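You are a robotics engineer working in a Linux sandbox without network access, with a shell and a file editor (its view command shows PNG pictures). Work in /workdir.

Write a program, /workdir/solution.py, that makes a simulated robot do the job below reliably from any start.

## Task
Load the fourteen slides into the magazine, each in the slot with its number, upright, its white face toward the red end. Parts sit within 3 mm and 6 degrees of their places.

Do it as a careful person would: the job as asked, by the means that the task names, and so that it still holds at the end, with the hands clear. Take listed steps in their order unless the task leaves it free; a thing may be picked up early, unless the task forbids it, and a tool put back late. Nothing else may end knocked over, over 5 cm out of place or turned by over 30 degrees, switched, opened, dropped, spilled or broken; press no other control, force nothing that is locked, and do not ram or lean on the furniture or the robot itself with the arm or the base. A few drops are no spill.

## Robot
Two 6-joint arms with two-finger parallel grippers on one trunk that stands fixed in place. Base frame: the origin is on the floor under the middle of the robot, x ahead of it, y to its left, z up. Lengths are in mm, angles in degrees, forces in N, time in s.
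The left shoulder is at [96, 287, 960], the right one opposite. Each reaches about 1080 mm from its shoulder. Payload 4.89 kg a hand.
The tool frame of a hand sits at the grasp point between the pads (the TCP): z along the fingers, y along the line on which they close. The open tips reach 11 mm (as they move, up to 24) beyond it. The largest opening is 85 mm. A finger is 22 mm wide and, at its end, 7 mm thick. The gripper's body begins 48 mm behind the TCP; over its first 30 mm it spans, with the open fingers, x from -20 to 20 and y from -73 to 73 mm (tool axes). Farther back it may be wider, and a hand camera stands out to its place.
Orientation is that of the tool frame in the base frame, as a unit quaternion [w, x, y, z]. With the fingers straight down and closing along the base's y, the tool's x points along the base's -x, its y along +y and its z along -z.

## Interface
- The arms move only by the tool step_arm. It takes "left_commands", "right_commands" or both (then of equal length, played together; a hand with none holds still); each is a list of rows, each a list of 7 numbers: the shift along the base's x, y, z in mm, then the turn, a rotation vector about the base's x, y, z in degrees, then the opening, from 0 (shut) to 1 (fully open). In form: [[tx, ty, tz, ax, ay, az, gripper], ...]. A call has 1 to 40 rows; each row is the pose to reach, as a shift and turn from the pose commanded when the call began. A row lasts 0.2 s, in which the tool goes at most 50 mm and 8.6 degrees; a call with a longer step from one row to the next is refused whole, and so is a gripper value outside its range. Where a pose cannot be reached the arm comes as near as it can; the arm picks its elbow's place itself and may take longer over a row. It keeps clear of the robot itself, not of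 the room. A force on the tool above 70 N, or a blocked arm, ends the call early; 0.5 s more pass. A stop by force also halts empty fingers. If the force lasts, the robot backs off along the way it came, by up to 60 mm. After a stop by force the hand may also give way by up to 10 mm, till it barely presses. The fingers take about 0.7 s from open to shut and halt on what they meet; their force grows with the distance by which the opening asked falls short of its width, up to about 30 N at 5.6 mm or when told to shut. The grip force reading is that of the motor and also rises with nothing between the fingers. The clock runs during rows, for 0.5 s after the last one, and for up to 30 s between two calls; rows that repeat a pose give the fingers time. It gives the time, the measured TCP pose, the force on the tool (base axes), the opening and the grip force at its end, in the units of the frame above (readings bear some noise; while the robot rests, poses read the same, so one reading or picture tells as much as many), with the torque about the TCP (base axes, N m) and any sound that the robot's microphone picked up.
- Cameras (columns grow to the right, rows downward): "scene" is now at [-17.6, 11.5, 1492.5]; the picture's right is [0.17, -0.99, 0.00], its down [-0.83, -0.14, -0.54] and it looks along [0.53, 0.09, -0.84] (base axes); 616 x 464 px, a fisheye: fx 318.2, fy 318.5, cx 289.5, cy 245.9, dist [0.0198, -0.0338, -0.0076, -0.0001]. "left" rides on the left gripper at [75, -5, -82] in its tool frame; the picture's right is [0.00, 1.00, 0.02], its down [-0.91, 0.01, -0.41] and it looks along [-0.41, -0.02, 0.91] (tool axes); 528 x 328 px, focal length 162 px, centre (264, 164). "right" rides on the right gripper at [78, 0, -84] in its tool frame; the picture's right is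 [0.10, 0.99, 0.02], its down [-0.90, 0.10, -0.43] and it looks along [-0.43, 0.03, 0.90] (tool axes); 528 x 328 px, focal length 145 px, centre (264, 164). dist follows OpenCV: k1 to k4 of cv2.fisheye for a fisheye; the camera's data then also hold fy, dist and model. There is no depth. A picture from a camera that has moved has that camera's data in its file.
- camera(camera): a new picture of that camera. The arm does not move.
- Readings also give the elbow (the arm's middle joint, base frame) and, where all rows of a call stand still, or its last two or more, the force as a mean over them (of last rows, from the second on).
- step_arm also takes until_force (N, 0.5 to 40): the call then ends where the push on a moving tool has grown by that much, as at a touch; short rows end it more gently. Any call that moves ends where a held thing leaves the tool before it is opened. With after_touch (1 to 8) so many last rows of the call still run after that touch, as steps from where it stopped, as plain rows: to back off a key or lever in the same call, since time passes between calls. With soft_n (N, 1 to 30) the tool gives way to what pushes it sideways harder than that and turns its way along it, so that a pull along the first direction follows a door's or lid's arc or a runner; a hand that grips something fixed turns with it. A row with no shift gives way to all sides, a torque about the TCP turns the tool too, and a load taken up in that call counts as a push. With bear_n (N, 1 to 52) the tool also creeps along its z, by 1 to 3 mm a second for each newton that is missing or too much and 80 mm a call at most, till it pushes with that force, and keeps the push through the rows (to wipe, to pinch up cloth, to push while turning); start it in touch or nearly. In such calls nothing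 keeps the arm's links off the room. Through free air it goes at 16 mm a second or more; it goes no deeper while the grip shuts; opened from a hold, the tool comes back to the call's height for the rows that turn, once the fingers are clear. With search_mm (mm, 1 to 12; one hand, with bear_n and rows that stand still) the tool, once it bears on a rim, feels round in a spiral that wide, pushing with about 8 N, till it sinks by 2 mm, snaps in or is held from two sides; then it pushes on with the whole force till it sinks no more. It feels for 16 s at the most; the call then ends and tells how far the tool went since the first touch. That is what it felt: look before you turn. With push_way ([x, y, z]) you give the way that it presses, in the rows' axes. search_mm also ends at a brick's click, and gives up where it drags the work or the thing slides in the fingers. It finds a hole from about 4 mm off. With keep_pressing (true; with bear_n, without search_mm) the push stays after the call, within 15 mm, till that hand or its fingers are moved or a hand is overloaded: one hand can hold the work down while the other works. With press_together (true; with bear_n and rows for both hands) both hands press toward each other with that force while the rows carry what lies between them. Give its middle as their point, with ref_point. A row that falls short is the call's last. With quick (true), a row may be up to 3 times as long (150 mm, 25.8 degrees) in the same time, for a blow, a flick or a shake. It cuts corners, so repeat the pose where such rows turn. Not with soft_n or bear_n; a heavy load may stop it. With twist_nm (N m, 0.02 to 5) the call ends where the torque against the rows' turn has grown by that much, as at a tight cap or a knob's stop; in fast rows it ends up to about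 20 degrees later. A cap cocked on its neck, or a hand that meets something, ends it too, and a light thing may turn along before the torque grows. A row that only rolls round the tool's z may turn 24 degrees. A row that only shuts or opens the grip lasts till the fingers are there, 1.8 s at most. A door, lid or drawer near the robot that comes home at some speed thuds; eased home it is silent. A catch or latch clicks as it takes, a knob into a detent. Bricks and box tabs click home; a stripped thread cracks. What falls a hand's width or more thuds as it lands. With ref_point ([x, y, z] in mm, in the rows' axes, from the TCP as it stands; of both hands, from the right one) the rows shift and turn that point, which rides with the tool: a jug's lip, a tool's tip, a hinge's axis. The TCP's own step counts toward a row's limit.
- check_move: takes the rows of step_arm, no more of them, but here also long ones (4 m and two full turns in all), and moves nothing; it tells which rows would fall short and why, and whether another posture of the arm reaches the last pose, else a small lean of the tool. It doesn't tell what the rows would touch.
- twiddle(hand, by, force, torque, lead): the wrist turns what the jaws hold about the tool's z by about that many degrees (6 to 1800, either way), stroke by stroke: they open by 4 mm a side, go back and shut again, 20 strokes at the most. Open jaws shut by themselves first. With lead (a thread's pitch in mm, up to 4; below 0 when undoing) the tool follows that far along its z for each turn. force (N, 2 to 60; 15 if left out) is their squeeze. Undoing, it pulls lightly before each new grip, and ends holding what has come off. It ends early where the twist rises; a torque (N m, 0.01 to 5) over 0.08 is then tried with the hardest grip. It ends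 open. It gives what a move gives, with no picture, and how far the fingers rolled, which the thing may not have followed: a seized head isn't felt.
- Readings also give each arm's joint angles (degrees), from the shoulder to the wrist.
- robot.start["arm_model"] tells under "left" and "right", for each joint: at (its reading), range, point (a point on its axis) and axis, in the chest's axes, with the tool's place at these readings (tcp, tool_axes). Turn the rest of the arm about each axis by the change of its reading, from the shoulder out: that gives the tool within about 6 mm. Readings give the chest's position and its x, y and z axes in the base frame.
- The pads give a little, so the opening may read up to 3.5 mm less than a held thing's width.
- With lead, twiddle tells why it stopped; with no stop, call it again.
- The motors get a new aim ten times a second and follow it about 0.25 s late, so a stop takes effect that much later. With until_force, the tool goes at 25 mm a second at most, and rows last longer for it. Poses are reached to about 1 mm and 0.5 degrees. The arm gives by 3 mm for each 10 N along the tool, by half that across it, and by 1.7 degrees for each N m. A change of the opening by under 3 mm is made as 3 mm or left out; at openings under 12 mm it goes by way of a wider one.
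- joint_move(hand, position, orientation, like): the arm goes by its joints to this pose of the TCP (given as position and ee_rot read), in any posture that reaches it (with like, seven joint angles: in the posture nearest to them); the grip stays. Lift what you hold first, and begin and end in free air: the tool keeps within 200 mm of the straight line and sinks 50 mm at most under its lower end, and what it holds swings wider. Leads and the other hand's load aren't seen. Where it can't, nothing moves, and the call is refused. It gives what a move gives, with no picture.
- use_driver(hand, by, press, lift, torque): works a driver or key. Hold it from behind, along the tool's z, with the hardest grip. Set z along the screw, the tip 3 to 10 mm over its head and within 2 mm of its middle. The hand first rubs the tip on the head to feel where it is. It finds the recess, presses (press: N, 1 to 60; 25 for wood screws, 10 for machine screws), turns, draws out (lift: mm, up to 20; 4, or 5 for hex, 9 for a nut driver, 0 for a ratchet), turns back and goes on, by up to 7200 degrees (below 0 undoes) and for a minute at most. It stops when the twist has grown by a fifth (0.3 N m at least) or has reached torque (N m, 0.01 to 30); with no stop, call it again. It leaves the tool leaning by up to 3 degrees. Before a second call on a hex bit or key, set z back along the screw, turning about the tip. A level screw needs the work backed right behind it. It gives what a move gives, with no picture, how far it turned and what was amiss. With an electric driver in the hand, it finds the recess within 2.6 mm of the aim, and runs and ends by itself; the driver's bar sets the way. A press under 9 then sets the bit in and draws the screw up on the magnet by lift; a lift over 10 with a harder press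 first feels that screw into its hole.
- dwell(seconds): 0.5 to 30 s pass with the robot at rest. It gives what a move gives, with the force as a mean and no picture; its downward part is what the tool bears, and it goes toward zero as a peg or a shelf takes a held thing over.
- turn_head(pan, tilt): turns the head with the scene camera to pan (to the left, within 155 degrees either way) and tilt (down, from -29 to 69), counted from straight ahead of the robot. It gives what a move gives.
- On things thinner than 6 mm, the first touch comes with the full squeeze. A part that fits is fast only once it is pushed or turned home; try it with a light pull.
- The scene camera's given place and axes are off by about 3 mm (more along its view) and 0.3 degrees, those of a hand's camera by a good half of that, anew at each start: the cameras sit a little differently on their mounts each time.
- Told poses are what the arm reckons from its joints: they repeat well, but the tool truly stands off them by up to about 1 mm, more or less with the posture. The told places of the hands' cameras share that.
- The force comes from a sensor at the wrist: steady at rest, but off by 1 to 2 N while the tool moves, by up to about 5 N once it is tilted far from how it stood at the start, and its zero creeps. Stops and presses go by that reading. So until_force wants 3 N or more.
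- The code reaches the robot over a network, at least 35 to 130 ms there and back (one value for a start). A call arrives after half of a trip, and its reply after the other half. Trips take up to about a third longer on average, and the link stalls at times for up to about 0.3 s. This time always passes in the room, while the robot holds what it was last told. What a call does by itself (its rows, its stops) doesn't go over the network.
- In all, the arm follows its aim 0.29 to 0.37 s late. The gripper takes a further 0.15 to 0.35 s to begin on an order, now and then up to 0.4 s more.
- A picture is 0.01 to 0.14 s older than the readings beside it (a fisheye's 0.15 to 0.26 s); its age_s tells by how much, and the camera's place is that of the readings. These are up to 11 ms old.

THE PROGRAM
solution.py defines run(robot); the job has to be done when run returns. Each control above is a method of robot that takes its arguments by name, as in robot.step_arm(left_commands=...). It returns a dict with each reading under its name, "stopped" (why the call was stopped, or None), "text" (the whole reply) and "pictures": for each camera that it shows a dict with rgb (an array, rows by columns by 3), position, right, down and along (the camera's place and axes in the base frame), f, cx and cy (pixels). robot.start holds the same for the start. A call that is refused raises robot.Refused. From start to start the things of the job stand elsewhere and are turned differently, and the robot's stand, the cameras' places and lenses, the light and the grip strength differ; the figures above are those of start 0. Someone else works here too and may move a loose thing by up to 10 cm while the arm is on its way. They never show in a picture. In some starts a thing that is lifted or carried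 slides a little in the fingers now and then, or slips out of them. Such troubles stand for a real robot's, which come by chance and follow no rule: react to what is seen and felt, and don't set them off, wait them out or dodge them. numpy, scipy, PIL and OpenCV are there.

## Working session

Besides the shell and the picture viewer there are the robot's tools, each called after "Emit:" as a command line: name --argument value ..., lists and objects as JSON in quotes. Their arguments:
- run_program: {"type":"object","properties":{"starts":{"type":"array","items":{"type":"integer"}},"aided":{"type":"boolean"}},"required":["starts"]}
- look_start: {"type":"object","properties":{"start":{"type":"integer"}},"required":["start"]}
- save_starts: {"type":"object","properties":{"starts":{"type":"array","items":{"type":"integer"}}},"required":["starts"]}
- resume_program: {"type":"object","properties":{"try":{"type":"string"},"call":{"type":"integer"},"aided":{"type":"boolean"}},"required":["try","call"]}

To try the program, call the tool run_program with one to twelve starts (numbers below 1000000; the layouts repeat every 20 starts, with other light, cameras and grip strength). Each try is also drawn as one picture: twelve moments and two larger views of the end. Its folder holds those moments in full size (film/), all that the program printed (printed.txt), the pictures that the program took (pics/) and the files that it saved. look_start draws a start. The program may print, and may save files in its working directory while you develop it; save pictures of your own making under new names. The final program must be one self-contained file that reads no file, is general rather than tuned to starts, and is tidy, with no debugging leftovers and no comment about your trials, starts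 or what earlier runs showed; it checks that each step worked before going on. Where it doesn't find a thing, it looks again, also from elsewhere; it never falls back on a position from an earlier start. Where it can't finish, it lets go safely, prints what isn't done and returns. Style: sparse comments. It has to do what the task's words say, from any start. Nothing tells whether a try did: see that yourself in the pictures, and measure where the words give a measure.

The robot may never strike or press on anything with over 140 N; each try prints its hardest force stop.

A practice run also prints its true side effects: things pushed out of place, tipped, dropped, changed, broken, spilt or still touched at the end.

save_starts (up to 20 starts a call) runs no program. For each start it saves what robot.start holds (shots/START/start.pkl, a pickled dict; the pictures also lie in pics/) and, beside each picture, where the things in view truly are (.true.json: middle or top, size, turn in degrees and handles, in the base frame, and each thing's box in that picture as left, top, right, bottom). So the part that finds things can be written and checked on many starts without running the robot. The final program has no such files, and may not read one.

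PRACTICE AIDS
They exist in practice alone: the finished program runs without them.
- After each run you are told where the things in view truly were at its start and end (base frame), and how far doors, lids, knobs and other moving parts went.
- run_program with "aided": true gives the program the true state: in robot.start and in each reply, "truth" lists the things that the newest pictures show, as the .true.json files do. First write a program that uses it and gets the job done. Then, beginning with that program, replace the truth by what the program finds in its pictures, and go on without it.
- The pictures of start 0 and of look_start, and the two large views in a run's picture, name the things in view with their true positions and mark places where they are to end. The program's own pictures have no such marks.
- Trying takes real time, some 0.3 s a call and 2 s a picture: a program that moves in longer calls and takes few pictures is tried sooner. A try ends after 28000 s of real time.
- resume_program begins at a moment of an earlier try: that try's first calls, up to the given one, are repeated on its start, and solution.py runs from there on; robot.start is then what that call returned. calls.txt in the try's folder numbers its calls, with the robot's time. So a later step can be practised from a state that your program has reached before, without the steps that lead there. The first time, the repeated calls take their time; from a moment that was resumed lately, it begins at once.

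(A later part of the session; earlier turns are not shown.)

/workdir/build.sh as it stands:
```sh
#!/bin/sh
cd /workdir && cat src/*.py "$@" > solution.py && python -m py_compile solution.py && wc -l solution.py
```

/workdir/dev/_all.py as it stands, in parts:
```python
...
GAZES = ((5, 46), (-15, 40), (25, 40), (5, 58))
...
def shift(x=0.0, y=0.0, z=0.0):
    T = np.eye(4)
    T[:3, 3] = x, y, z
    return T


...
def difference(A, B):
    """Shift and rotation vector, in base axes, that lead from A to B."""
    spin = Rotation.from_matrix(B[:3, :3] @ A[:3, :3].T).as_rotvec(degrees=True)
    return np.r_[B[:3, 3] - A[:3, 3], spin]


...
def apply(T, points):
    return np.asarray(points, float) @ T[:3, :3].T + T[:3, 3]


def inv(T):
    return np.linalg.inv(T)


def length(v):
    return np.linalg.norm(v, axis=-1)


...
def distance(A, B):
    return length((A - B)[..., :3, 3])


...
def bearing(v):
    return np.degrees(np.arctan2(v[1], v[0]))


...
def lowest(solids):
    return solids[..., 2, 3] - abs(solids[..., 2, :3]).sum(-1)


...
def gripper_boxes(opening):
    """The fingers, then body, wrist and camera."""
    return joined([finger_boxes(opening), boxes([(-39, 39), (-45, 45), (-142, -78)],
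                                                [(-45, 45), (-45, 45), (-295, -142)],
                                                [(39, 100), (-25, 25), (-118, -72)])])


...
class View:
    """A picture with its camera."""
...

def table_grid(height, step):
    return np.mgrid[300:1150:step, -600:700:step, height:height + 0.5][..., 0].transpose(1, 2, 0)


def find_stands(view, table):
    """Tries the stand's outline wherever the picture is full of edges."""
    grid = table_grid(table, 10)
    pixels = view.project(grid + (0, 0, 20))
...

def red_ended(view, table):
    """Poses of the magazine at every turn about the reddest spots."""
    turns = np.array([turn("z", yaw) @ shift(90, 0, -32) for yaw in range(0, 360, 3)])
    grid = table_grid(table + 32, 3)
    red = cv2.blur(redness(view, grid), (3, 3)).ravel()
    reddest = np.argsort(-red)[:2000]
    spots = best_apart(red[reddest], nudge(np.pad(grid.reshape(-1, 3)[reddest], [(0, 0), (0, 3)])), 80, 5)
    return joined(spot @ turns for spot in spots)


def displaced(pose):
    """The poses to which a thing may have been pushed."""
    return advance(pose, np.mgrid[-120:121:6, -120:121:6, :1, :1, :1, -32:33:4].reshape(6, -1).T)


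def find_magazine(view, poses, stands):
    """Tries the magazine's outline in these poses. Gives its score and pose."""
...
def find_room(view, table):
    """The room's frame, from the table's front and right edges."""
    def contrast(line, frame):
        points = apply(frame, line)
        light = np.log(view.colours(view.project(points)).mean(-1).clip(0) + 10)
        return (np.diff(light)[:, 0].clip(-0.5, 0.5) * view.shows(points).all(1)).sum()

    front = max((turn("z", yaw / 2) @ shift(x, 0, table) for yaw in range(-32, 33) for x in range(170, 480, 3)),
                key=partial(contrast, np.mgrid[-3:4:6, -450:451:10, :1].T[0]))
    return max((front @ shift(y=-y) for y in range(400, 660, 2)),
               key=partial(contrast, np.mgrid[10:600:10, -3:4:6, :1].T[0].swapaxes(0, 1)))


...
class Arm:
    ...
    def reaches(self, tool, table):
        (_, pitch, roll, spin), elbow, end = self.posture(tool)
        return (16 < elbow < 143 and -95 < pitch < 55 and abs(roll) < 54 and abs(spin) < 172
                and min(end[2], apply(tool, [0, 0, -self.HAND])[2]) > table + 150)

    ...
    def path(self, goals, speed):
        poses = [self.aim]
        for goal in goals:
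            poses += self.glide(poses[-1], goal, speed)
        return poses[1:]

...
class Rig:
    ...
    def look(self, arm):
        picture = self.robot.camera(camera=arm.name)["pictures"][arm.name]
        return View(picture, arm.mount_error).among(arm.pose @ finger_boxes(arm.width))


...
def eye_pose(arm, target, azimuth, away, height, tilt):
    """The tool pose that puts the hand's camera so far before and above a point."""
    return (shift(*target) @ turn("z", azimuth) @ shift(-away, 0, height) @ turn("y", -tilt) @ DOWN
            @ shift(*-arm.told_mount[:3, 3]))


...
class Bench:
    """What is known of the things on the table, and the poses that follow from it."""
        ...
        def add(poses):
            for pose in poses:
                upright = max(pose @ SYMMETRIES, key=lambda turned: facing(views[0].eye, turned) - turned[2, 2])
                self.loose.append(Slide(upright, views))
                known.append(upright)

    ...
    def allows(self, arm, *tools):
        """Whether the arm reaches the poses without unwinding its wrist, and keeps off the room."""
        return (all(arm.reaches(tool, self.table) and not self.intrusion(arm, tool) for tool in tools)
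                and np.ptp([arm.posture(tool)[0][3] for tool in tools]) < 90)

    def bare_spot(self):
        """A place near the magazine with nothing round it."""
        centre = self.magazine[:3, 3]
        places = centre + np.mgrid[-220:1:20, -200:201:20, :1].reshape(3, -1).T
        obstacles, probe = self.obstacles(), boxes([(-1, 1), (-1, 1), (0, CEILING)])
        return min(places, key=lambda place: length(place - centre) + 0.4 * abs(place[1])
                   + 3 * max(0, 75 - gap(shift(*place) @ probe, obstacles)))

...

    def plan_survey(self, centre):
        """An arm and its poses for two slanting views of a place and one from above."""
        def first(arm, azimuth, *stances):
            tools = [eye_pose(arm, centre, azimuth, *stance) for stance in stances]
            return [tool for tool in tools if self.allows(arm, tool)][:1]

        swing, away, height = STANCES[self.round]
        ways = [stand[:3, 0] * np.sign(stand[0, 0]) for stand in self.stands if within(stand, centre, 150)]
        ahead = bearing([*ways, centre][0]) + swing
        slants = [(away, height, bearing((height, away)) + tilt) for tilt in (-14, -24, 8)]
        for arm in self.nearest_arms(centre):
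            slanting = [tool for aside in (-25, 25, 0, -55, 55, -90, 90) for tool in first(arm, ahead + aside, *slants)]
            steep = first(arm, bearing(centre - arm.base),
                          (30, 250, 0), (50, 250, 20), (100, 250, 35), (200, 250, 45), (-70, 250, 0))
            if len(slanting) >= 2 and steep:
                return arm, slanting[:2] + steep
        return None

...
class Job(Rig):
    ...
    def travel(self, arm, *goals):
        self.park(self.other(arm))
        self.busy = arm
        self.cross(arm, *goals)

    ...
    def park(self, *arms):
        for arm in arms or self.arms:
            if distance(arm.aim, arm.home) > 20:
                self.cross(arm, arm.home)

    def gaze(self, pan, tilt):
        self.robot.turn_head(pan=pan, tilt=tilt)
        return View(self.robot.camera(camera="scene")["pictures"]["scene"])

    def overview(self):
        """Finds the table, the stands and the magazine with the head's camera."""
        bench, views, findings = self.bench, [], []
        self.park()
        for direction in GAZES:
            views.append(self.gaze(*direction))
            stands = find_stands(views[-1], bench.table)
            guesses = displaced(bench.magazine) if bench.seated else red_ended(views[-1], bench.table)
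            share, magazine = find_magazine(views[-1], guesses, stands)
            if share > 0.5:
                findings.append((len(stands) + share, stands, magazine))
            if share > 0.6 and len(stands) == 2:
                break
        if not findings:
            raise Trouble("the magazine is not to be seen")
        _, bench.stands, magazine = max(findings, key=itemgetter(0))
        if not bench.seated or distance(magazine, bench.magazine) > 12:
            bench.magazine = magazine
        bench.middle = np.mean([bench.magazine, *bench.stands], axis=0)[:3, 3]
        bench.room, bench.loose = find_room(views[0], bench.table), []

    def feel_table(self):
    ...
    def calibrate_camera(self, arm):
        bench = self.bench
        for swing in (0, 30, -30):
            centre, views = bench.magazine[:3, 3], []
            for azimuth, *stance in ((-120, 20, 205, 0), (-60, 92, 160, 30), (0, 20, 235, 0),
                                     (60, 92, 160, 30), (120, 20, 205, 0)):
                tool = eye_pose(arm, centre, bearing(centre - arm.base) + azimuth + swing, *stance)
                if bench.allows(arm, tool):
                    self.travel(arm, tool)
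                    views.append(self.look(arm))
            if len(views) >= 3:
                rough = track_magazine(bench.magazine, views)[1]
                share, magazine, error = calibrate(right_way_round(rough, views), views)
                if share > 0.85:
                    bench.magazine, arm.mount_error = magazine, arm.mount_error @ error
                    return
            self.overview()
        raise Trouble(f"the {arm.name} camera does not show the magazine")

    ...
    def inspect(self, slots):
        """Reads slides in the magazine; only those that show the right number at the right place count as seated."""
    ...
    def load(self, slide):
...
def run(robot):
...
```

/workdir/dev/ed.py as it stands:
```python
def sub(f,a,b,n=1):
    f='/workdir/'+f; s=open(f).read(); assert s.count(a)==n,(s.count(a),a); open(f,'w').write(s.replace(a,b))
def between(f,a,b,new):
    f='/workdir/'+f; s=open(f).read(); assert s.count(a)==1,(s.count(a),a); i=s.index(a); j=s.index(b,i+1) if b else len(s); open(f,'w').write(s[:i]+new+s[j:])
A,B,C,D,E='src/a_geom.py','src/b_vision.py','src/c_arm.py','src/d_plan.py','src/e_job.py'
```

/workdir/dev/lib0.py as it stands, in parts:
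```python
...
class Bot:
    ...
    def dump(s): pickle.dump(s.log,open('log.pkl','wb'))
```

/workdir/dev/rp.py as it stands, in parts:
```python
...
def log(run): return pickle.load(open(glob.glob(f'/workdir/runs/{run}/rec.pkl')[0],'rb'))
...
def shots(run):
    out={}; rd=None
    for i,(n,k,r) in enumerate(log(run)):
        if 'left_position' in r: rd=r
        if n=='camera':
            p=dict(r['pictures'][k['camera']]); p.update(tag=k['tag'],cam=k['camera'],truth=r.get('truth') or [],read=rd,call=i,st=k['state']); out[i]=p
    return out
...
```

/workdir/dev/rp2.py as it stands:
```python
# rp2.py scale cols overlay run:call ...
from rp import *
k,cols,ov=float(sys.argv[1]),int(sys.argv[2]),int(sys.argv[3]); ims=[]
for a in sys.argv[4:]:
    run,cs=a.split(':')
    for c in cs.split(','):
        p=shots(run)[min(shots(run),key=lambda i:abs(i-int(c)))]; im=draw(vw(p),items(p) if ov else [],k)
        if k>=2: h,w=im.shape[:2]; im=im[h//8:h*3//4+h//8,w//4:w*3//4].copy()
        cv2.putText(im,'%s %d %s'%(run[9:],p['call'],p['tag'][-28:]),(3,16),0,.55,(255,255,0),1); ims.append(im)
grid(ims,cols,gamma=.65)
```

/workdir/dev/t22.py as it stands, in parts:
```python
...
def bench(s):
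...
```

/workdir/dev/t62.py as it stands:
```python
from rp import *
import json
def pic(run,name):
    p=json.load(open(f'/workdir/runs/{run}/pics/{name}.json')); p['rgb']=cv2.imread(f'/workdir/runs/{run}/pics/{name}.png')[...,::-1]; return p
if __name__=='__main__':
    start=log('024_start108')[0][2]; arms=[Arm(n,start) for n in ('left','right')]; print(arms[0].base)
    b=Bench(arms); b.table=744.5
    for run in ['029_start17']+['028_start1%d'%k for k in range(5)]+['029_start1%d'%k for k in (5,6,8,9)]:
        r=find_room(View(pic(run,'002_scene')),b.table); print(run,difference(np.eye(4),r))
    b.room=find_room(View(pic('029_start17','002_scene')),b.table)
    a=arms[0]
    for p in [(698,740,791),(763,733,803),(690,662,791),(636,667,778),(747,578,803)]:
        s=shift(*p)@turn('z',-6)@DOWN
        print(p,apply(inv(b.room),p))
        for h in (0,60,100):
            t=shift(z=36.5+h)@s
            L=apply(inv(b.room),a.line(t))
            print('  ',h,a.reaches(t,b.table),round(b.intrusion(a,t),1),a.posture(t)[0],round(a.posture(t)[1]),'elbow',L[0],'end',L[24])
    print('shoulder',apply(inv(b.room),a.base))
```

```bash
cd /workdir/dev; cat > t64.py <<'E'
from t62 import *
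import inspect
new='room' in inspect.signature(find_stands).parameters
out={}; seen=set()
for r in sorted(glob.glob('/workdir/runs/0[12]*'),reverse=True):
    s=int(r.split('start')[1]); run=r.split('/')[-1]
    if s in seen or not os.path.exists(r+'/pics/002_scene.png') or int(run[:3])<14: continue
    seen.add(s); f=sorted(glob.glob(r+'/pics/0[0-9][0-9]_scene.png'))[2].split('/')[-1][:-4]; v=View(pic(run,f))
    arg=find_room(v,740.) if new else 740.
    st=find_stands(v,arg); sh,m=find_magazine(v,red_ended(v,arg),st); out[s]=(sorted(st,key=lambda p:p[1,3]),sh,m)
if not new: pickle.dump(out,open('/tmp/old64.pkl','wb'))
else:
    old=pickle.load(open('/tmp/old64.pkl','rb'))
    for s in out:
        (a,sa,ma),(b,sb,mb)=old[s],out[s]
        d=[difference(x,y)[[0,1,5]].round() for x,y in zip(a+[ma],b+[mb])]
        if len(a)!=2 or len(b)!=2 or abs(np.array(d)).max()>6 or sb<.65: print(s,len(a),len(b),'%.2f %.2f'%(sa,sb),*d)
    print(len(out))
E
time python3 t64.py
python3 - <<'E'
from ed import *
sub(B,'''def table_grid(height, step):
    return np.mgrid[300:1150:step, -600:700:step, height:height + 0.5][..., 0].transpose(1, 2, 0)


def find_stands(view, table):
    """Tries the stand's outline wherever the picture is full of edges."""
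    grid = table_grid(table, 10)''','''def table_grid(room, step):
    return apply(room, np.mgrid[0:720:step, -100:1250:step, :1].T[0])


def find_stands(view, room):
    """Tries the stand's outline wherever the picture is full of edges."""
    grid = table_grid(room, 10)''')
sub(B,'def red_ended(view, table):','def red_ended(view, room):')
sub(B,'table_grid(table + 32, 3)','table_grid(room @ shift(z=32), 3)')
sub(B,'for yaw in range(-32, 33) for x in range(170, 480, 3))','for yaw in range(-50, 51) for x in range(120, 600, 3))')
sub(B,'range(400, 660, 2)','range(100, 950, 2)')
sub(E,'''        bench, views, findings = self.bench, [], []
        self.park()
        for direction in GAZES:
            views.append(self.gaze(*direction))
            stands = find_stands(views[-1], bench.table)
            guesses = displaced(bench.magazine) if bench.seated else red_ended(views[-1], bench.table)
            share, magazine = find_magazine(views[-1], guesses, stands)
''','''        bench, findings = self.bench, []
        self.park()
        for direction in GAZES:
            view = self.gaze(*direction)
            if direction == GAZES[0]:
                bench.room = find_room(view, bench.table)
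            stands = find_stands(view, bench.room)
            guesses = displaced(bench.magazine) if bench.seated else red_ended(view, bench.room)
            share, magazine = find_magazine(view, guesses, stands)
''')
sub(E,'''        bench.middle = np.mean([bench.magazine, *bench.stands], axis=0)[:3, 3]
        bench.room, bench.loose = find_room(views[0], bench.table), []
''','''        bench.middle, bench.loose = np.mean([bench.magazine, *bench.stands], axis=0)[:3, 3], []
''')
sub(E,'''            centre, views = bench.magazine[:3, 3], []
            for azimuth, *stance in ((-120, 20, 205, 0), (-60, 92, 160, 30), (0, 20, 235, 0),
                                     (60, 92, 160, 30), (120, 20, 205, 0)):
                tool = eye_pose(arm, centre, bearing(centre - arm.base) + azimuth + swing, *stance)
                if bench.allows(arm, tool):
                    self.travel(arm, tool)
                    views.append(self.look(arm))
''','''            views = []
            for tool in bench.plan_calibration(arm, swing):
                self.travel(arm, tool)
                views.append(self.look(arm))
''')
sub(D,'''    def plan_survey(self, centre):''','''    def plan_calibration(self, arm, swing):
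        """Up to five poses that look at the magazine from as many sides as the arm reaches."""
        centre = self.magazine[:3, 3]
        stances = ((-120, 20, 205, 0), (-60, 92, 160, 30), (0, 20, 235, 0), (60, 92, 160, 30), (120, 20, 205, 0),
                   (-50, 130, 170, 50), (50, 130, 170, 50), (0, 70, 200, 45), (-25, 180, 150, 60), (25, 180, 150, 60))
        tools = [eye_pose(arm, centre, bearing(centre - arm.base) + swing + azimuth, *stance)
                 for azimuth, *stance in stances]
        return [tool for tool in tools if self.allows(arm, tool)][:5]

    def plan_survey(self, centre):''')
sub(D,'''        obstacles, probe = self.obstacles(), boxes''','''        places = places[(apply(inv(self.room), places)[:, :2] > 50).all(1)]
        obstacles, probe = self.obstacles(), boxes''')
E
time python3 t64.py
python3 - <<'E'
from t62 import *
start=log('024_start108')[0][2]; arms=[Arm(n,start) for n in ('left','right')]
b=Bench(arms); b.table=744.5; b.room=find_room(View(pic('029_start17','002_scene')),b.table)
for m in [(680,346),(750,400),(800,450),(780,100),(556,162)]:
    b.magazine=shift(*m,b.table)
    print(m,[[len(b.plan_calibration(a,s)) for s in (0,30,-30)] for a in arms],[round(lowest(t@gripper_boxes(85)).min()-b.table) for t in b.plan_calibration(arms[1],0)])
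E
```

```text
61 2 2 0.79 0.79 [  4.   1. 180.] [ 0.  0. -0.] [0. 0. 0.]
67 2 2 0.74 0.75 [  0.   1. 180.] [-0.  0.  0.] [-1. -0. -0.]
43 2 2 0.80 0.80 [ 20.  -5. 178.] [-0.  2. -0.] [ 0. -0. -0.]
49 2 2 0.65 0.65 [ 0. -0.  0.] [-1. -0.  1.] [ 0. -0. -0.]
23 2 2 0.83 0.82 [ -13.    3. -180.] [3. 2. 2.] [ 0. -0.  0.]
34
(680, 346) [[5, 5, 5], [5, 4, 5]] [143, 143, 174, 122, 122]
(750, 400) [[5, 5, 5], [2, 2, 2]] [122, 122]
(800, 450) [[5, 5, 5], [0, 1, 1]] []
(780, 100) [[5, 5, 5], [5, 5, 5]] [111, 110, 110, 111, 143]
(556, 162) [[5, 5, 5], [5, 5, 5]] [111, 110, 141, 110, 111]
real	2m20.736s
user	2m17.302s
sys	0m0.723s

real	3m29.454s
user	3m26.617s
sys	0m1.611s
```

```bash
cd /workdir; ./build.sh dev/rec.py
```

```text
1672 solution.py
```

Emit:
run_program --starts '[17,37,57]' --aided true

```text
start 17: the program ran to its end; ended at 1417 s after 694 calls; force stops 0; side effects: none; picture: runs/030_start17/film.png
truly, at the start (base frame, mm): slide magazine middle [680.0, 346.0, 761.0], turned -134.0 degrees; mounted slide middle [682.0, 585.0, 791.0], turned 84.0 degrees; mounted slide middle [617.0, 591.0, 779.0], turned 84.0 degrees; mounted slide middle [698.0, 740.0, 791.0], turned 84.0 degrees; mounted slide middle [690.0, 662.0, 791.0], turned 84.0 degrees; mounted slide middle [636.0, 667.0, 778.0], turned 86.0 degrees; mounted slide middle [763.0, 733.0, 803.0], turned 84.0 degrees; mounted slide middle [747.0, 578.0, 803.0], turned 84.0 degrees; mounted slide middle [738.0, 66.0, 791.0], turned 91.0 degrees; mounted slide middle [686.0, 65.0, 778.0], turned 87.0 degrees; mounted slide middle [689.0, 155.0, 778.0], turned -101.0 degrees; mounted slide middle [803.0, 67.0, 803.0], turned 91.0 degrees; mounted slide middle [802.0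, 145.0, 803.0], turned 91.0 degrees; mounted slide middle [737.0, 144.0, 791.0], turned -89.0 degrees; mounted slide middle [739.0, -12.0, 791.0], turned 91.0 degrees; sorting stand middle [738.0, 66.0, 766.0], turned -89.0 degrees
truly, at the end (base frame, mm): slide magazine middle [680.0, 346.0, 761.0], turned -134.0 degrees; mounted slide middle [667.0, 332.0, 780.0], turned 136.0 degrees; mounted slide middle [625.0, 289.0, 780.0], turned 136.0 degrees; mounted slide middle [692.0, 359.0, 780.0], turned 136.0 degrees; mounted slide middle [651.0, 316.0, 780.0], turned 136.0 degrees; mounted slide middle [709.0, 376.0, 780.0], turned 136.0 degrees; mounted slide middle [634.0, 299.0, 780.0], turned 136.0 degrees; mounted slide middle [684.0, 350.0, 780.0], turned 135.0 degrees; mounted slide middle [642.0, 307.0, 780.0], turned 136.0 degrees; mounted slide middle [701.0, 367.0, 780.0], turned 135.0 degrees; mounted slide middle [718.0, 384.0, 780.0], turned 135.0 degrees; mounted slide middle [659.0, 324.0, 780.0], turned 136.0 degrees; mounted slide middle [675.0, 342.0, 780.0], turned 135.0 degrees
All slides are in their slots.
setbacks 6 round 0 MB 475

start 37: the program ran to its end; ended at 1094 s after 577 calls; force stops 0; side effects: none; picture: runs/030_start37/film.png
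truly, at the start (base frame, mm): slide magazine middle [680.0, 346.0, 761.0], turned -134.0 degrees; mounted slide middle [682.0, 585.0, 791.0], turned 84.0 degrees; mounted slide middle [617.0, 591.0, 779.0], turned 84.0 degrees; mounted slide middle [698.0, 740.0, 791.0], turned 84.0 degrees; mounted slide middle [690.0, 662.0, 791.0], turned 84.0 degrees; mounted slide middle [636.0, 667.0, 778.0], turned 86.0 degrees; mounted slide middle [763.0, 733.0, 803.0], turned 84.0 degrees; mounted slide middle [747.0, 578.0, 803.0], turned 84.0 degrees; mounted slide middle [738.0, 66.0, 791.0], turned 91.0 degrees; mounted slide middle [686.0, 65.0, 778.0], turned 87.0 degrees; mounted slide middle [689.0, 155.0, 778.0], turned -101.0 degrees; mounted slide middle [803.0, 67.0, 803.0], turned 91.0 degrees; mounted slide middle [802.0, 145.0, 803.0], turned 91.0 degrees; mounted slide middle [737.0, 144.0, 791.0], turned -89.0 degrees; mounted slide middle [739.0, -12.0, 791.0], turned 91.0 degrees; sorting stand middle [738.0, 66.0, 766.0], turned -89.0 degrees
truly, at the end (base frame, mm): slide magazine middle [614.0, 270.0, 761.0], turned -132.0 degrees; mounted slide middle [602.0, 257.0, 780.0], turned 138.0 degrees; mounted slide middle [659.0, 319.0, 780.0], turned 138.0 degrees; mounted slide middle [562.0, 212.0, 780.0], turned 138.0 degrees; mounted slide middle [626.0, 284.0, 780.0], turned 138.0 degrees; mounted slide middle [586.0, 239.0, 780.0], turned 138.0 degrees; mounted slide middle [642.0, 301.0, 780.0], turned 138.0 degrees; mounted slide middle [569.0, 222.0, 780.0], turned 138.0 degrees; mounted slide middle [619.0, 274.0, 780.0], turned 138.0 degrees; mounted slide middle [578.0, 230.0, 780.0], turned 138.0 degrees; mounted slide middle [667.0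, 328.0, 780.0], turned 138.0 degrees; mounted slide middle [635.0, 292.0, 780.0], turned 138.0 degrees; mounted slide middle [651.0, 309.0, 780.0], turned 138.0 degrees; mounted slide middle [594.0, 248.0, 780.0], turned 138.0 degrees; mounted slide middle [610.0, 266.0, 780.0], turned 138.0 degrees
All slides are in their slots.
setbacks 0 round 0 MB 474

start 57: the program ran to its end; ended at 1985 s after 1023 calls; force stops 0; side effects: none; picture: runs/030_start57/film.png
truly, at the start (base frame, mm): slide magazine middle [680.0, 346.0, 761.0], turned -134.0 degrees; mounted slide middle [682.0, 585.0, 791.0], turned 84.0 degrees; mounted slide middle [617.0, 591.0, 779.0], turned 84.0 degrees; mounted slide middle [698.0, 740.0, 791.0], turned 84.0 degrees; mounted slide middle [690.0, 662.0, 791.0], turned 84.0 degrees; mounted slide middle [636.0, 667.0, 778.0], turned 86.0 degrees; mounted slide middle [763.0, 733.0, 803.0], turned 84.0 degrees; mounted slide middle [747.0, 578.0, 803.0], turned 84.0 degrees; mounted slide middle [738.0, 66.0, 791.0], turned 91.0 degrees; mounted slide middle [686.0, 65.0, 778.0], turned 87.0 degrees; mounted slide middle [689.0, 155.0, 778.0], turned -101.0 degrees; mounted slide middle [803.0, 67.0, 803.0], turned 91.0 degrees; mounted slide middle [802.0, 145.0, 803.0], turned 91.0 degrees; mounted slide middle [737.0, 144.0, 791.0], turned -89.0 degrees; mounted slide middle [739.0, -12.0, 791.0], turned 91.0 degrees; sorting stand middle [738.0, 66.0, 766.0], turned -89.0 degrees
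truly, at the end (base frame, mm): slide magazine middle [680.0, 346.0, 761.0], turned -134.0 degrees; mounted slide middle [667.0, 333.0, 780.0], turned 136.0 degrees; mounted slide middle [726.0, 393.0, 780.0], turned 136.0 degrees; mounted slide middle [625.0, 290.0, 780.0], turned 136.0 degrees; mounted slide middle [692.0, 359.0, 780.0], turned 136.0 degrees; mounted slide middle [650.0, 316.0, 780.0], turned 136.0 degrees; mounted slide middle [709.0, 375.0, 780.0], turned 135.0 degrees; mounted slide middle [633.0, 299.0, 780.0], turned 136.0 degrees; mounted slide middle [684.0, 350.0, 780.0], turned 135.0 degrees; mounted slide middle [642.0, 307.0, 780.0], turned 136.0 degrees; mounted slide middle [735.0, 402.0, 780.0], turned 136.0 degrees; mounted slide middle [701.0, 367.0, 780.0], turned 136.0 degrees; mounted slide middle [718.0, 384.0, 780.0], turned 136.0 degrees; mounted slide middle [659.0, 324.0, 780.0], turned 136.0 degrees; mounted slide middle [675.0, 342.0, 780.0], turned 136.0 degrees
All slides are in their slots.
setbacks 3 round 1 MB 573
```

```bash
cd /workdir; cat dev/n.sh; for s in 17 37 57; do echo == $s; grep -E 'Setback|calibrate|find_magazine|track mag|handover|stopover|plan_show|STOP' runs/030_start$s/notes.txt | grep -v 'mag 0.9. \[ *-\?0\.' | cut -c1-95 | head -34; done
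```

```text
#!/bin/sh
# n.sh RUN [a b] : condensed notes
sed 's/slide_rating //; s/stopped in row [0-9]* //; s/: the force on the tool changed by as.*//' /workdir/runs/$1/notes.txt | awk -v a=${2:-0} -v b=${3:-99999} '$1>=a && $1<=b' | cut -c1-170
== 17
6 find_magazine 0.81 [ 680.   332.5  740.    -0.    -0.  -135.1] 
9 STOP prepare/feel_table/feel stopped in row 12 (right hand): the force on the tool changed by
13 find_magazine 0.83 [ 675.6  329.9  744.1   -0.    -0.  -135.4] 
25 calibrate 0.96 [ 0.1 -0.3 -0.1  0.   0.  -0.2] [ 0.6 -0.4  0.5 -0.1 -0.1  0. ] n=5 
36 calibrate 0.91 [ 0.6 -0.3  0.2  0.   0.  -0.3] [-0.3 -1.3  2.6 -0.1 -0.   0. ] n=5 
118 STOP insert/line_up/travel/cross/move stopped in row 37 (left hand): the held thing left th
118 Setback: the slide slipped out of the left hand
141 STOP insert/line_up/travel/cross/move stopped in row 6 (left hand): the held thing left the
141 Setback: the slide slipped out of the left hand
158 plan_show [580. 204. 135.] n[ 0.2 -0.6  0.8] z[-1.  -0.2  0. ] [ 66.2 -44.4   0.9  99.7  62
159 STOP identify/show/meeting/travel/cross/move stopped in row 10 (left hand): the held thing 
159 Setback: the slide slipped out of the left hand
316 plan_handover [580. 205.  85.] n[-0.1 -0.7  0.7] z[ 0.1 -0.7 -0.7] [  0.    0.   15.5  69.3
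326 Setback: the right hand did not get hold of the slide
330 STOP let_go/feel stopped in row 11 (left hand): the force on the tool changed by as muc
458 plan_show [680. 225. 135.] n[-0.1 -0.8 -0.6] z[ 0.8 -0.4  0.4] [ 73.  -46.7   3.1  59.4  95
466 plan_handover [680. 225.  85.] n[ 0.2 -0.3 -0.9] z[-0.1 -0.9  0.3] [-21.4   0.   33.7 166.3
468 STOP hand_over/meeting/travel/cross/move stopped in row 19 (left hand): the held thing left
468 Setback: the slide slipped out of the left hand
476 track mag 0.92 [ 1.6  1.8 -0.5] 
476 track mag 0.91 [ 1.4  1.4 -0. ] 
511 TROUBLE plan_handover no handover brings the slide upright
511 TROUBLE load no handover brings the slide upright
511 Setback: no handover brings the slide upright
530 plan_show [560. 405. 135.] n[ 0.1  0.9 -0.4] z[1.  0.  0.2] [ 52.7 -75.6  11.2 -92.7 -46.3 
537 plan_handover [560. 405.  85.] n[ 0.4  0.7 -0.6] z[ 0.1 -0.7 -0.7] [-8.   0.  36.5  0.   0.
571 plan_show [560. 405. 135.] n[ 0.1  0.7 -0.7] z[ 1.  -0.1  0.1] [ 30.1 -93.   11.5 -71.  -54
578 plan_handover [560. 405.  85.] n[ 0.1  0.7 -0.7] z[ 0.1 -0.7 -0.7] [ 0.   0.  36.5  0.   0.
609 STOP pick/feel stopped in row 6 (right hand): the force on the tool changed by as muc
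613 plan_show [580. 205. 135.] n[ 0.4  0.8 -0.5] z[-0.9  0.4 -0. ] [ 70.1 -49.8  -2.4  62.5  87
620 plan_handover [580. 205.  85.] n[ 0.1  0.7 -0.7] z[ 0.1 -0.7 -0.7] [ 0.   0.  39.3  0.   0.
== 37
6 find_magazine 0.87 [ 687.8  344.8  740.    -0.    -0.  -134. ] 
9 STOP prepare/feel_table/feel stopped in row 5 (right hand): the force on the tool changed by 
13 find_magazine 0.82 [ 591.6  254.4  776.1   -0.    -0.  -132.1] 
25 calibrate 0.69 [ 0.5  0.9 -0.2  0.   0.   0.2] [ 0.8  1.8 -2.4  0.2  0.1  0.1] n=5 
28 find_magazine 0.83 [ 591.9  255.7  776.1   -0.    -0.  -133.1] 
40 calibrate 0.62 [ 3.2  4.3 -0.5  0.   0.  -2.6] [ 3.7  1.4  0.8  0.2 -0.   0.1] n=5 
43 find_magazine 0.83 [ 591.6  255.1  776.1   -0.    -0.  -132.2] 
55 calibrate 0.57 [ 7.6  8.9 -0.2  0.   0.  -0.1] [-0.1  2.3 -2.9  0.2  0.2  0.1] n=5 
58 find_magazine 0.83 [ 592.6  256.1  776.1   -0.    -0.  -133.1] 
58 Setback: the left camera does not show the magazine
71 calibrate 0.50 [ 0.4  7.4 -0.8  0.   0.  -0.6] [-18.7   1.8 -11.7   0.1  -0.4  -0.3] n=5 
74 find_magazine 0.82 [ 591.9  255.7  776.1   -0.    -0.  -133.1] 
87 calibrate 0.56 [ 8.5  2.5  0.1  0.   0.  -0. ] [-1.2  5.1  3.4 -0.2 -0.2 -0.1] n=5 
90 find_magazine 0.84 [ 592.6  255.9  776.1   -0.    -0.  -133. ] 
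103 calibrate 0.57 [-4.7 -1.3 -0.   0.   0.   0.1] [ 0.4  2.1  3.3 -0.2 -0.1 -0.2] n=5 
106 find_magazine 0.82 [ 592.   255.7  776.1   -0.    -0.  -133.1] 
106 Setback: the right camera does not show the magazine
106 Setback: neither hand finds the magazine
110 find_magazine 0.84 [ 592.3  255.9  776.1   -0.    -0.  -133.2] 
113 STOP prepare/feel_table/feel stopped in row 12 (right hand): the force on the tool changed 
117 find_magazine 0.89 [ 617.7  266.2  743.7   -0.    -0.  -133.1] 
129 calibrate 0.97 [ 0.4  1.2  0.5  0.   0.  -0.1] [ 1.  -3.5  1.6  0.   0.   0.1] n=5 
143 calibrate 0.98 [-0.7  0.6 -0.2  0.   0.  -0.2] [-0.6 -1.6 -1.7 -0.1 -0.2 -0. ] n=5 
533 track mag 0.96 [ 1.4  1.5 -0. ] 
== 57
6 find_magazine 0.89 [ 684.7  343.1  740.    -0.    -0.  -134.5] 
9 STOP prepare/feel_table/feel stopped in row 12 (right hand): the force on the tool changed by
13 find_magazine 0.88 [ 681.7  341.6  743.9   -0.    -0.  -134.5] 
27 calibrate 0.98 [-0.9 -0.9  0.2  0.   0.  -0.2] [ 1.1 -2.  -1.5  0.  -0.2  0. ] n=5 
38 calibrate 0.85 [-0.7  0.1 -0.   0.   0.   0.1] [ 0.7 -0.3  0.2 -0.   0.1 -0.1] n=5 
41 find_magazine 0.88 [ 681.9  342.2  743.9   -0.    -0.  -134.7] 
49 calibrate 0.86 [ 0.6 -0.6 -0.   0.   0.   0.1] [-0.4  0.6 -1.1  0.  -0.1 -0.3] n=4 
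207 STOP insert/line_up/travel/cross/move stopped in row 15 (left hand): the held thing left th
207 Setback: the slide slipped out of the left hand
370 plan_handover [580. 205.  85.] n[-0.1 -0.7  0.7] z[ 0.1 -0.7 -0.7] [  0.    0.   15.5  69.3
382 plan_handover [580. 205.  85.] n[-0.1 -0.7  0.7] z[ 0.1 -0.7 -0.7] [ 0.   0.  36.5  0.   0.
451 plan_show [579. 205. 135.] n[-0.4  0.9  0.2] z[ 0.3  0.3 -0.9] [ 54.  -49.1  19.9 -75.7   8
458 TROUBLE plan_handover no handover brings the slide upright
458 TROUBLE load no handover brings the slide upright
458 Setback: no handover brings the slide upright
461 STOP let_go/travel/cross/ease/feel stopped in row 13 (right hand): the held thing left the 
575 STOP pick/feel stopped in row 6 (left hand): the force on the tool changed by as much
579 plan_show [560. 205. 135.] n[ 0.1 -0.8 -0.6] z[ 0.9 -0.1  0.3] [ 74.2 -43.3   1.4  56.5  94
586 TROUBLE plan_handover no handover brings the slide upright
586 TROUBLE load no handover brings the slide upright
586 Setback: no handover brings the slide upright
590 STOP let_go/feel stopped in row 11 (left hand): the force on the tool changed by as muc
679 plan_show [559. 405. 135.] n[ 0.2  0.8 -0.5] z[ 0.8 -0.4 -0.4] [ 52.6  61.   10.3 -10.1  52
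686 plan_handover [559. 405.  85.] n[ 0.3  0.7 -0.7] z[ 0.1 -0.7 -0.7] [ 0.   0.  36.5  0.   0.
717 STOP pick/feel stopped in row 6 (right hand): the force on the tool changed by as muc
721 plan_show [559. 205. 135.] n[ 0.4  0.7 -0.6] z[0.8 0.1 0.6] [ 63.7  86.8  25.4 -96.1  89.7 
728 plan_handover [559. 205.  85.] n[ 0.1  0.7 -0.7] z[ 0.1 -0.7 -0.7] [ 0.   0.  36.5  0.   0.
842 find_magazine 0.78 [ 679.8  339.4  743.9   -0.    -0.  -134.9] 
848 track mag 0.88 [ 0.3 -0.8  0.1] 
848 track mag 0.87 [ 0.  0. -0.] 
902 plan_show [580. 205. 135.] n[-0.2 -0.7  0.7] z[ 0.1 -0.7 -0.7] [  69.8   19.4    8.6  123.3
910 plan_show [580. 205. 135.] n[-0.2 -0.7  0.7] z[ 0.1 -0.7 -0.7] [  69.8   19.4    8.6  123.3
937 track mag 0.88 [ 1.2 -0.2  0.2] 
937 track mag 0.87 [-0.2 -0.2 -0. ] 
```

```bash
cd /workdir; dev/n.sh 030_start17 296 332 | grep -v ' sight 0'; echo; dev/n.sh 030_start57 355 392 | grep -v ' sight 0'; grep plan_pick runs/030_start57/notes.txt | cut -c1-150
```

```text
298 fit mag 0.94 [-0.   0.4 -0. ] 
298 read_band 1 0.92 0.86 
298 load DONE 7 t=610 
301 read_band 5 0.61 0.58 
305 read_band 7 0.92 0.77 
307 read_band 7 0.92 0.79 
307 plan_pick left [ 0.   0.  36.5  0.   0.   0. ] 62.0 slide [740.  65.  46.] n[ 1.  0. -0.] z[-0. -0. -1.] 
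310 read_band 7 0.91 0.74 
312 read_band 7 0.94 0.73 
316 find_hold 0.60 d[-1.4  0.5 -2.9 -0.6  1.2 -0.1] n=1 
316 read_band 7 0.93 0.73 
316 plan_handover [580. 205.  85.] n[-0.1 -0.7  0.7] z[ 0.1 -0.7 -0.7] [  0.    0.   15.5  69.3  69.3 -69.3] 
322 find_hold 0.65 d[ 3.3  0.   2.  -0.   6.6  0.1] n=2 
322 read_band 7 0.96 0.83 
326 TROUBLE load the right hand did not get hold of the slide
326 Setback: the right hand did not get hold of the slide
330 STOP let_go/feel (left hand)

355 read_band 12 0.60 0.60 
359 read_band 7 0.80 0.77 
361 read_band 7 0.90 0.77 
361 plan_pick left [ 0.   0.  36.5  0.   0.   0. ] 62.0 slide [739.  66.  44.] n[ 1. -0.  0.] z[ 0.  0. -1.] 
364 read_band 7 0.93 0.79 
366 read_band 7 0.97 0.80 
370 find_hold 0.71 d[ 0.7  0.1 -4.   0.2  2.1  0.3] n=1 
370 read_band 7 0.92 0.74 
370 plan_handover [580. 205.  85.] n[-0.1 -0.7  0.7] z[ 0.1 -0.7 -0.7] [  0.    0.   15.5  69.3  69.3 -69.3] 
376 find_hold 0.63 d[-0.  -0.2  3.5  0.2  0.3  0.5] n=2 
376 read_band 7 0.98 0.91 
382 find_hold 0.63 d[-0.1 -0.2  0.2 -0.9 -0.2  0.2] n=2 
382 read_band 7 0.98 0.88 
382 plan_handover [580. 205.  85.] n[-0.1 -0.7  0.7] z[ 0.1 -0.7 -0.7] [ 0.   0.  36.5  0.   0.   0. ] 
389 find_hold 0.63 d[ 0.1 -0.  -0.1 -0.2 -0.   0.2] n=2 
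389 read_band 7 0.98 0.88 
70 plan_pick left [ 0.   0.  36.5  0.   0.   0. ] 62.0 slide [636. 666.  35.] n[ 1.  -0.1 -0. ] z[-0.  0. -1.] 
96 plan_pick left [ 0.   0.  36.5  0.   0.   0. ] 62.0 slide [617. 591.  36.] n[ 1.  -0.1  0. ] z[ 0.  0. -1.] 
122 plan_pick left [ 0.   0.  36.5  0.   0.   0. ] 62.0 slide [682. 584.  48.] n[ 1.  -0.1  0. ] z[ 0. -0. -1.] 
148 plan_pick left [ 0.   0.  36.5  0.   0.   0. ] 62.0 slide [698. 739.  48.] n[ 1.  -0.1  0. ] z[ 0.  0. -1.] 
174 plan_pick left [ 0.   0.  36.5  0.   0.   0. ] 62.0 slide [690. 661.  48.] n[ 1.  -0.1  0. ] z[ 0. -0. -1.] 
200 plan_pick left [ 0.   0.  36.5  0.   0.   0. ] 62.0 slide [763. 732.  60.] n[ 1.  -0.1 -0. ] z[-0. -0. -1.] 
280 plan_pick left [ 0.   0.  36.5  0.   0.   0. ] 62.0 slide [747. 577.  60.] n[ 1.  -0.1  0. ] z[ 0. -0. -1.] 
303 plan_pick left [ 0.   0.  36.5  0.   0.   0. ] 62.0 slide [689. 154.  34.] n[-1.   0.2 -0. ] z[ 0. -0. -1.] 
332 plan_pick left [ 0.   0.  36.5  0.   0.   0. ] 62.0 slide [739. -12.  47.] n[1. 0. 0.] z[ 0. -0. -1.] 
361 plan_pick left [ 0.   0.  36.5  0.   0.   0. ] 62.0 slide [739.  66.  44.] n[ 1. -0.  0.] z[ 0.  0. -1.] 
412 plan_pick left [ 0.   0.  36.5  0.   0.   0. ] 62.0 slide [737. 143.  46.] n[-1. -0.  0.] z[-0.  0. -1.] 
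442 plan_pick right [ 16.1   0.   34.3  46.6   0.  173.9] 62.0 slide [804. 145.  56.] n[ 1. -0. -0.] z[-0. -0. -1.] 
549 plan_pick left [ 0.   0.  36.5  0.   0.   0. ] 62.0 slide [803.  67.  59.] n[1. 0. 0.] z[ 0.  0. -1.] 
569 plan_pick left [ 0.   0.  20.3  0.  90.   0. ] 62.0 slide [545. 695.   2.] n[0. 0. 1.] z[ 1.  -0.1 -0. ] 
671 plan_pick right [  0.    0.   20.3  69.3  69.3 -69.3] 62.0 slide [628. 162.   8.] n[-0.  0.  1.] z[-0.2 -1.  -0. ] 
711 plan_pick right [ 0.   0.  20.3  0.  90.   0. ] 62.0 slide [560. 203.   3.] n[ 0. -0.  1.] z[ 1.  0. -0.] 
893 plan_pick left [ 0.   0.  36.5  0.   0.   0. ] 62.0 slide [688.  64.  31.] n[-1.  0. -0.] z[ 0. -0. -1.] 
```

```bash
cd /workdir/dev; cat > t65.py <<'E'
from rp import *
np.set_printoptions(precision=1)
for a in sys.argv[1:]:
    run,c=a.split(':'); L=log(run); S=shots(run); lo,hi=map(int,c.split('-'))
    for i in range(lo,hi+1):
        if i not in S or S[i]['cam']=='scene': continue
        p=S[i]; st=L[i+1][1]['state']; T=[np.array(t['centre']) for t in p['truth'] if t['name']=='mounted slide']
        est=[tool(p,c)@h for c,h in zip(('left','right'),st['held']) if h is not None] or sorted(st['loose'],key=lambda s:distance(s,tool(p)))[:1]
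        for e in est:
            t=min(T,key=lambda t:length(t-e[:3,3])); print(run,i,p['tag'][-22:],p['cam'],'err',e[:3,3]-t)
E
python3 t65.py 030_start57:355-383 030_start57:436-458 030_start17:301-323; python3 rp2.py 3 4 1 030_start57:361,366,370,442 030_start17:312,316,321,322
```

```text
030_start57 355 e/approach/sight_slide right err [ 1.6 -0.6 -4.1]
030_start57 357 e/approach/sight_slide right err [ 1.9 -0.6 -4. ]
030_start57 359 e/approach/sight_slide right err [ 1.9 -0.6 -4. ]
030_start57 361 e/approach/sight_slide right err [ 1.3 -0.4 -3.3]
030_start57 364 k/approach/sight_slide left err [-0.4 -0.1 -0.6]
030_start57 366 k/approach/sight_slide left err [-0.5 -0.1 -0.3]
030_start57 370 pick/sight_hold left err [ 0.4 -0.1  3.5]
030_start57 375 hand_over/sight_hold left err [-1.1  2.2  2.9]
030_start57 376 hand_over/sight_hold right err [-0.5 -0.2  0.5]
030_start57 381 hand_over/sight_hold right err [-0.6 -0.1  0.3]
030_start57 382 hand_over/sight_hold left err [-0.5 -0.2  0.1]
030_start57 437 e/approach/sight_slide right err [ 1.9 -0.9 -3.7]
030_start57 440 e/approach/sight_slide right err [ 2.2 -0.6 -5. ]
030_start57 442 e/approach/sight_slide right err [ 1.5 -0.4 -3.6]
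030_start57 445 k/approach/sight_slide right err [ 1.4 -0.4 -3.7]
030_start57 447 k/approach/sight_slide right err [ 1.4 -0.4 -3.5]
030_start57 451 pick/sight_hold right err [ 1.2 -0.6 -1.2]
030_start57 455 entify/show/sight_hold right err [-0.5  1.7 -0.1]
030_start57 456 entify/show/sight_hold left err [ 0.5 -0.2  0.8]
030_start17 301 e/approach/sight_slide right err [ 1.8 -0.3 -0.9]
030_start17 303 e/approach/sight_slide right err [ 1.8 -0.2 -0.7]
030_start17 305 e/approach/sight_slide right err [ 1.7 -0.7 -0.4]
030_start17 307 e/approach/sight_slide right err [ 1.6 -0.8 -0.5]
030_start17 310 k/approach/sight_slide left err [ 0.4 -0.6  1.5]
030_start17 312 k/approach/sight_slide left err [ 1.3 -0.6  0.1]
030_start17 316 pick/sight_hold left err [ 0.3 -0.5  3. ]
030_start17 321 hand_over/sight_hold left err [-0.9  1.6  2.1]
030_start17 322 hand_over/sight_hold right err [-1.1 -2.2  3. ]
```

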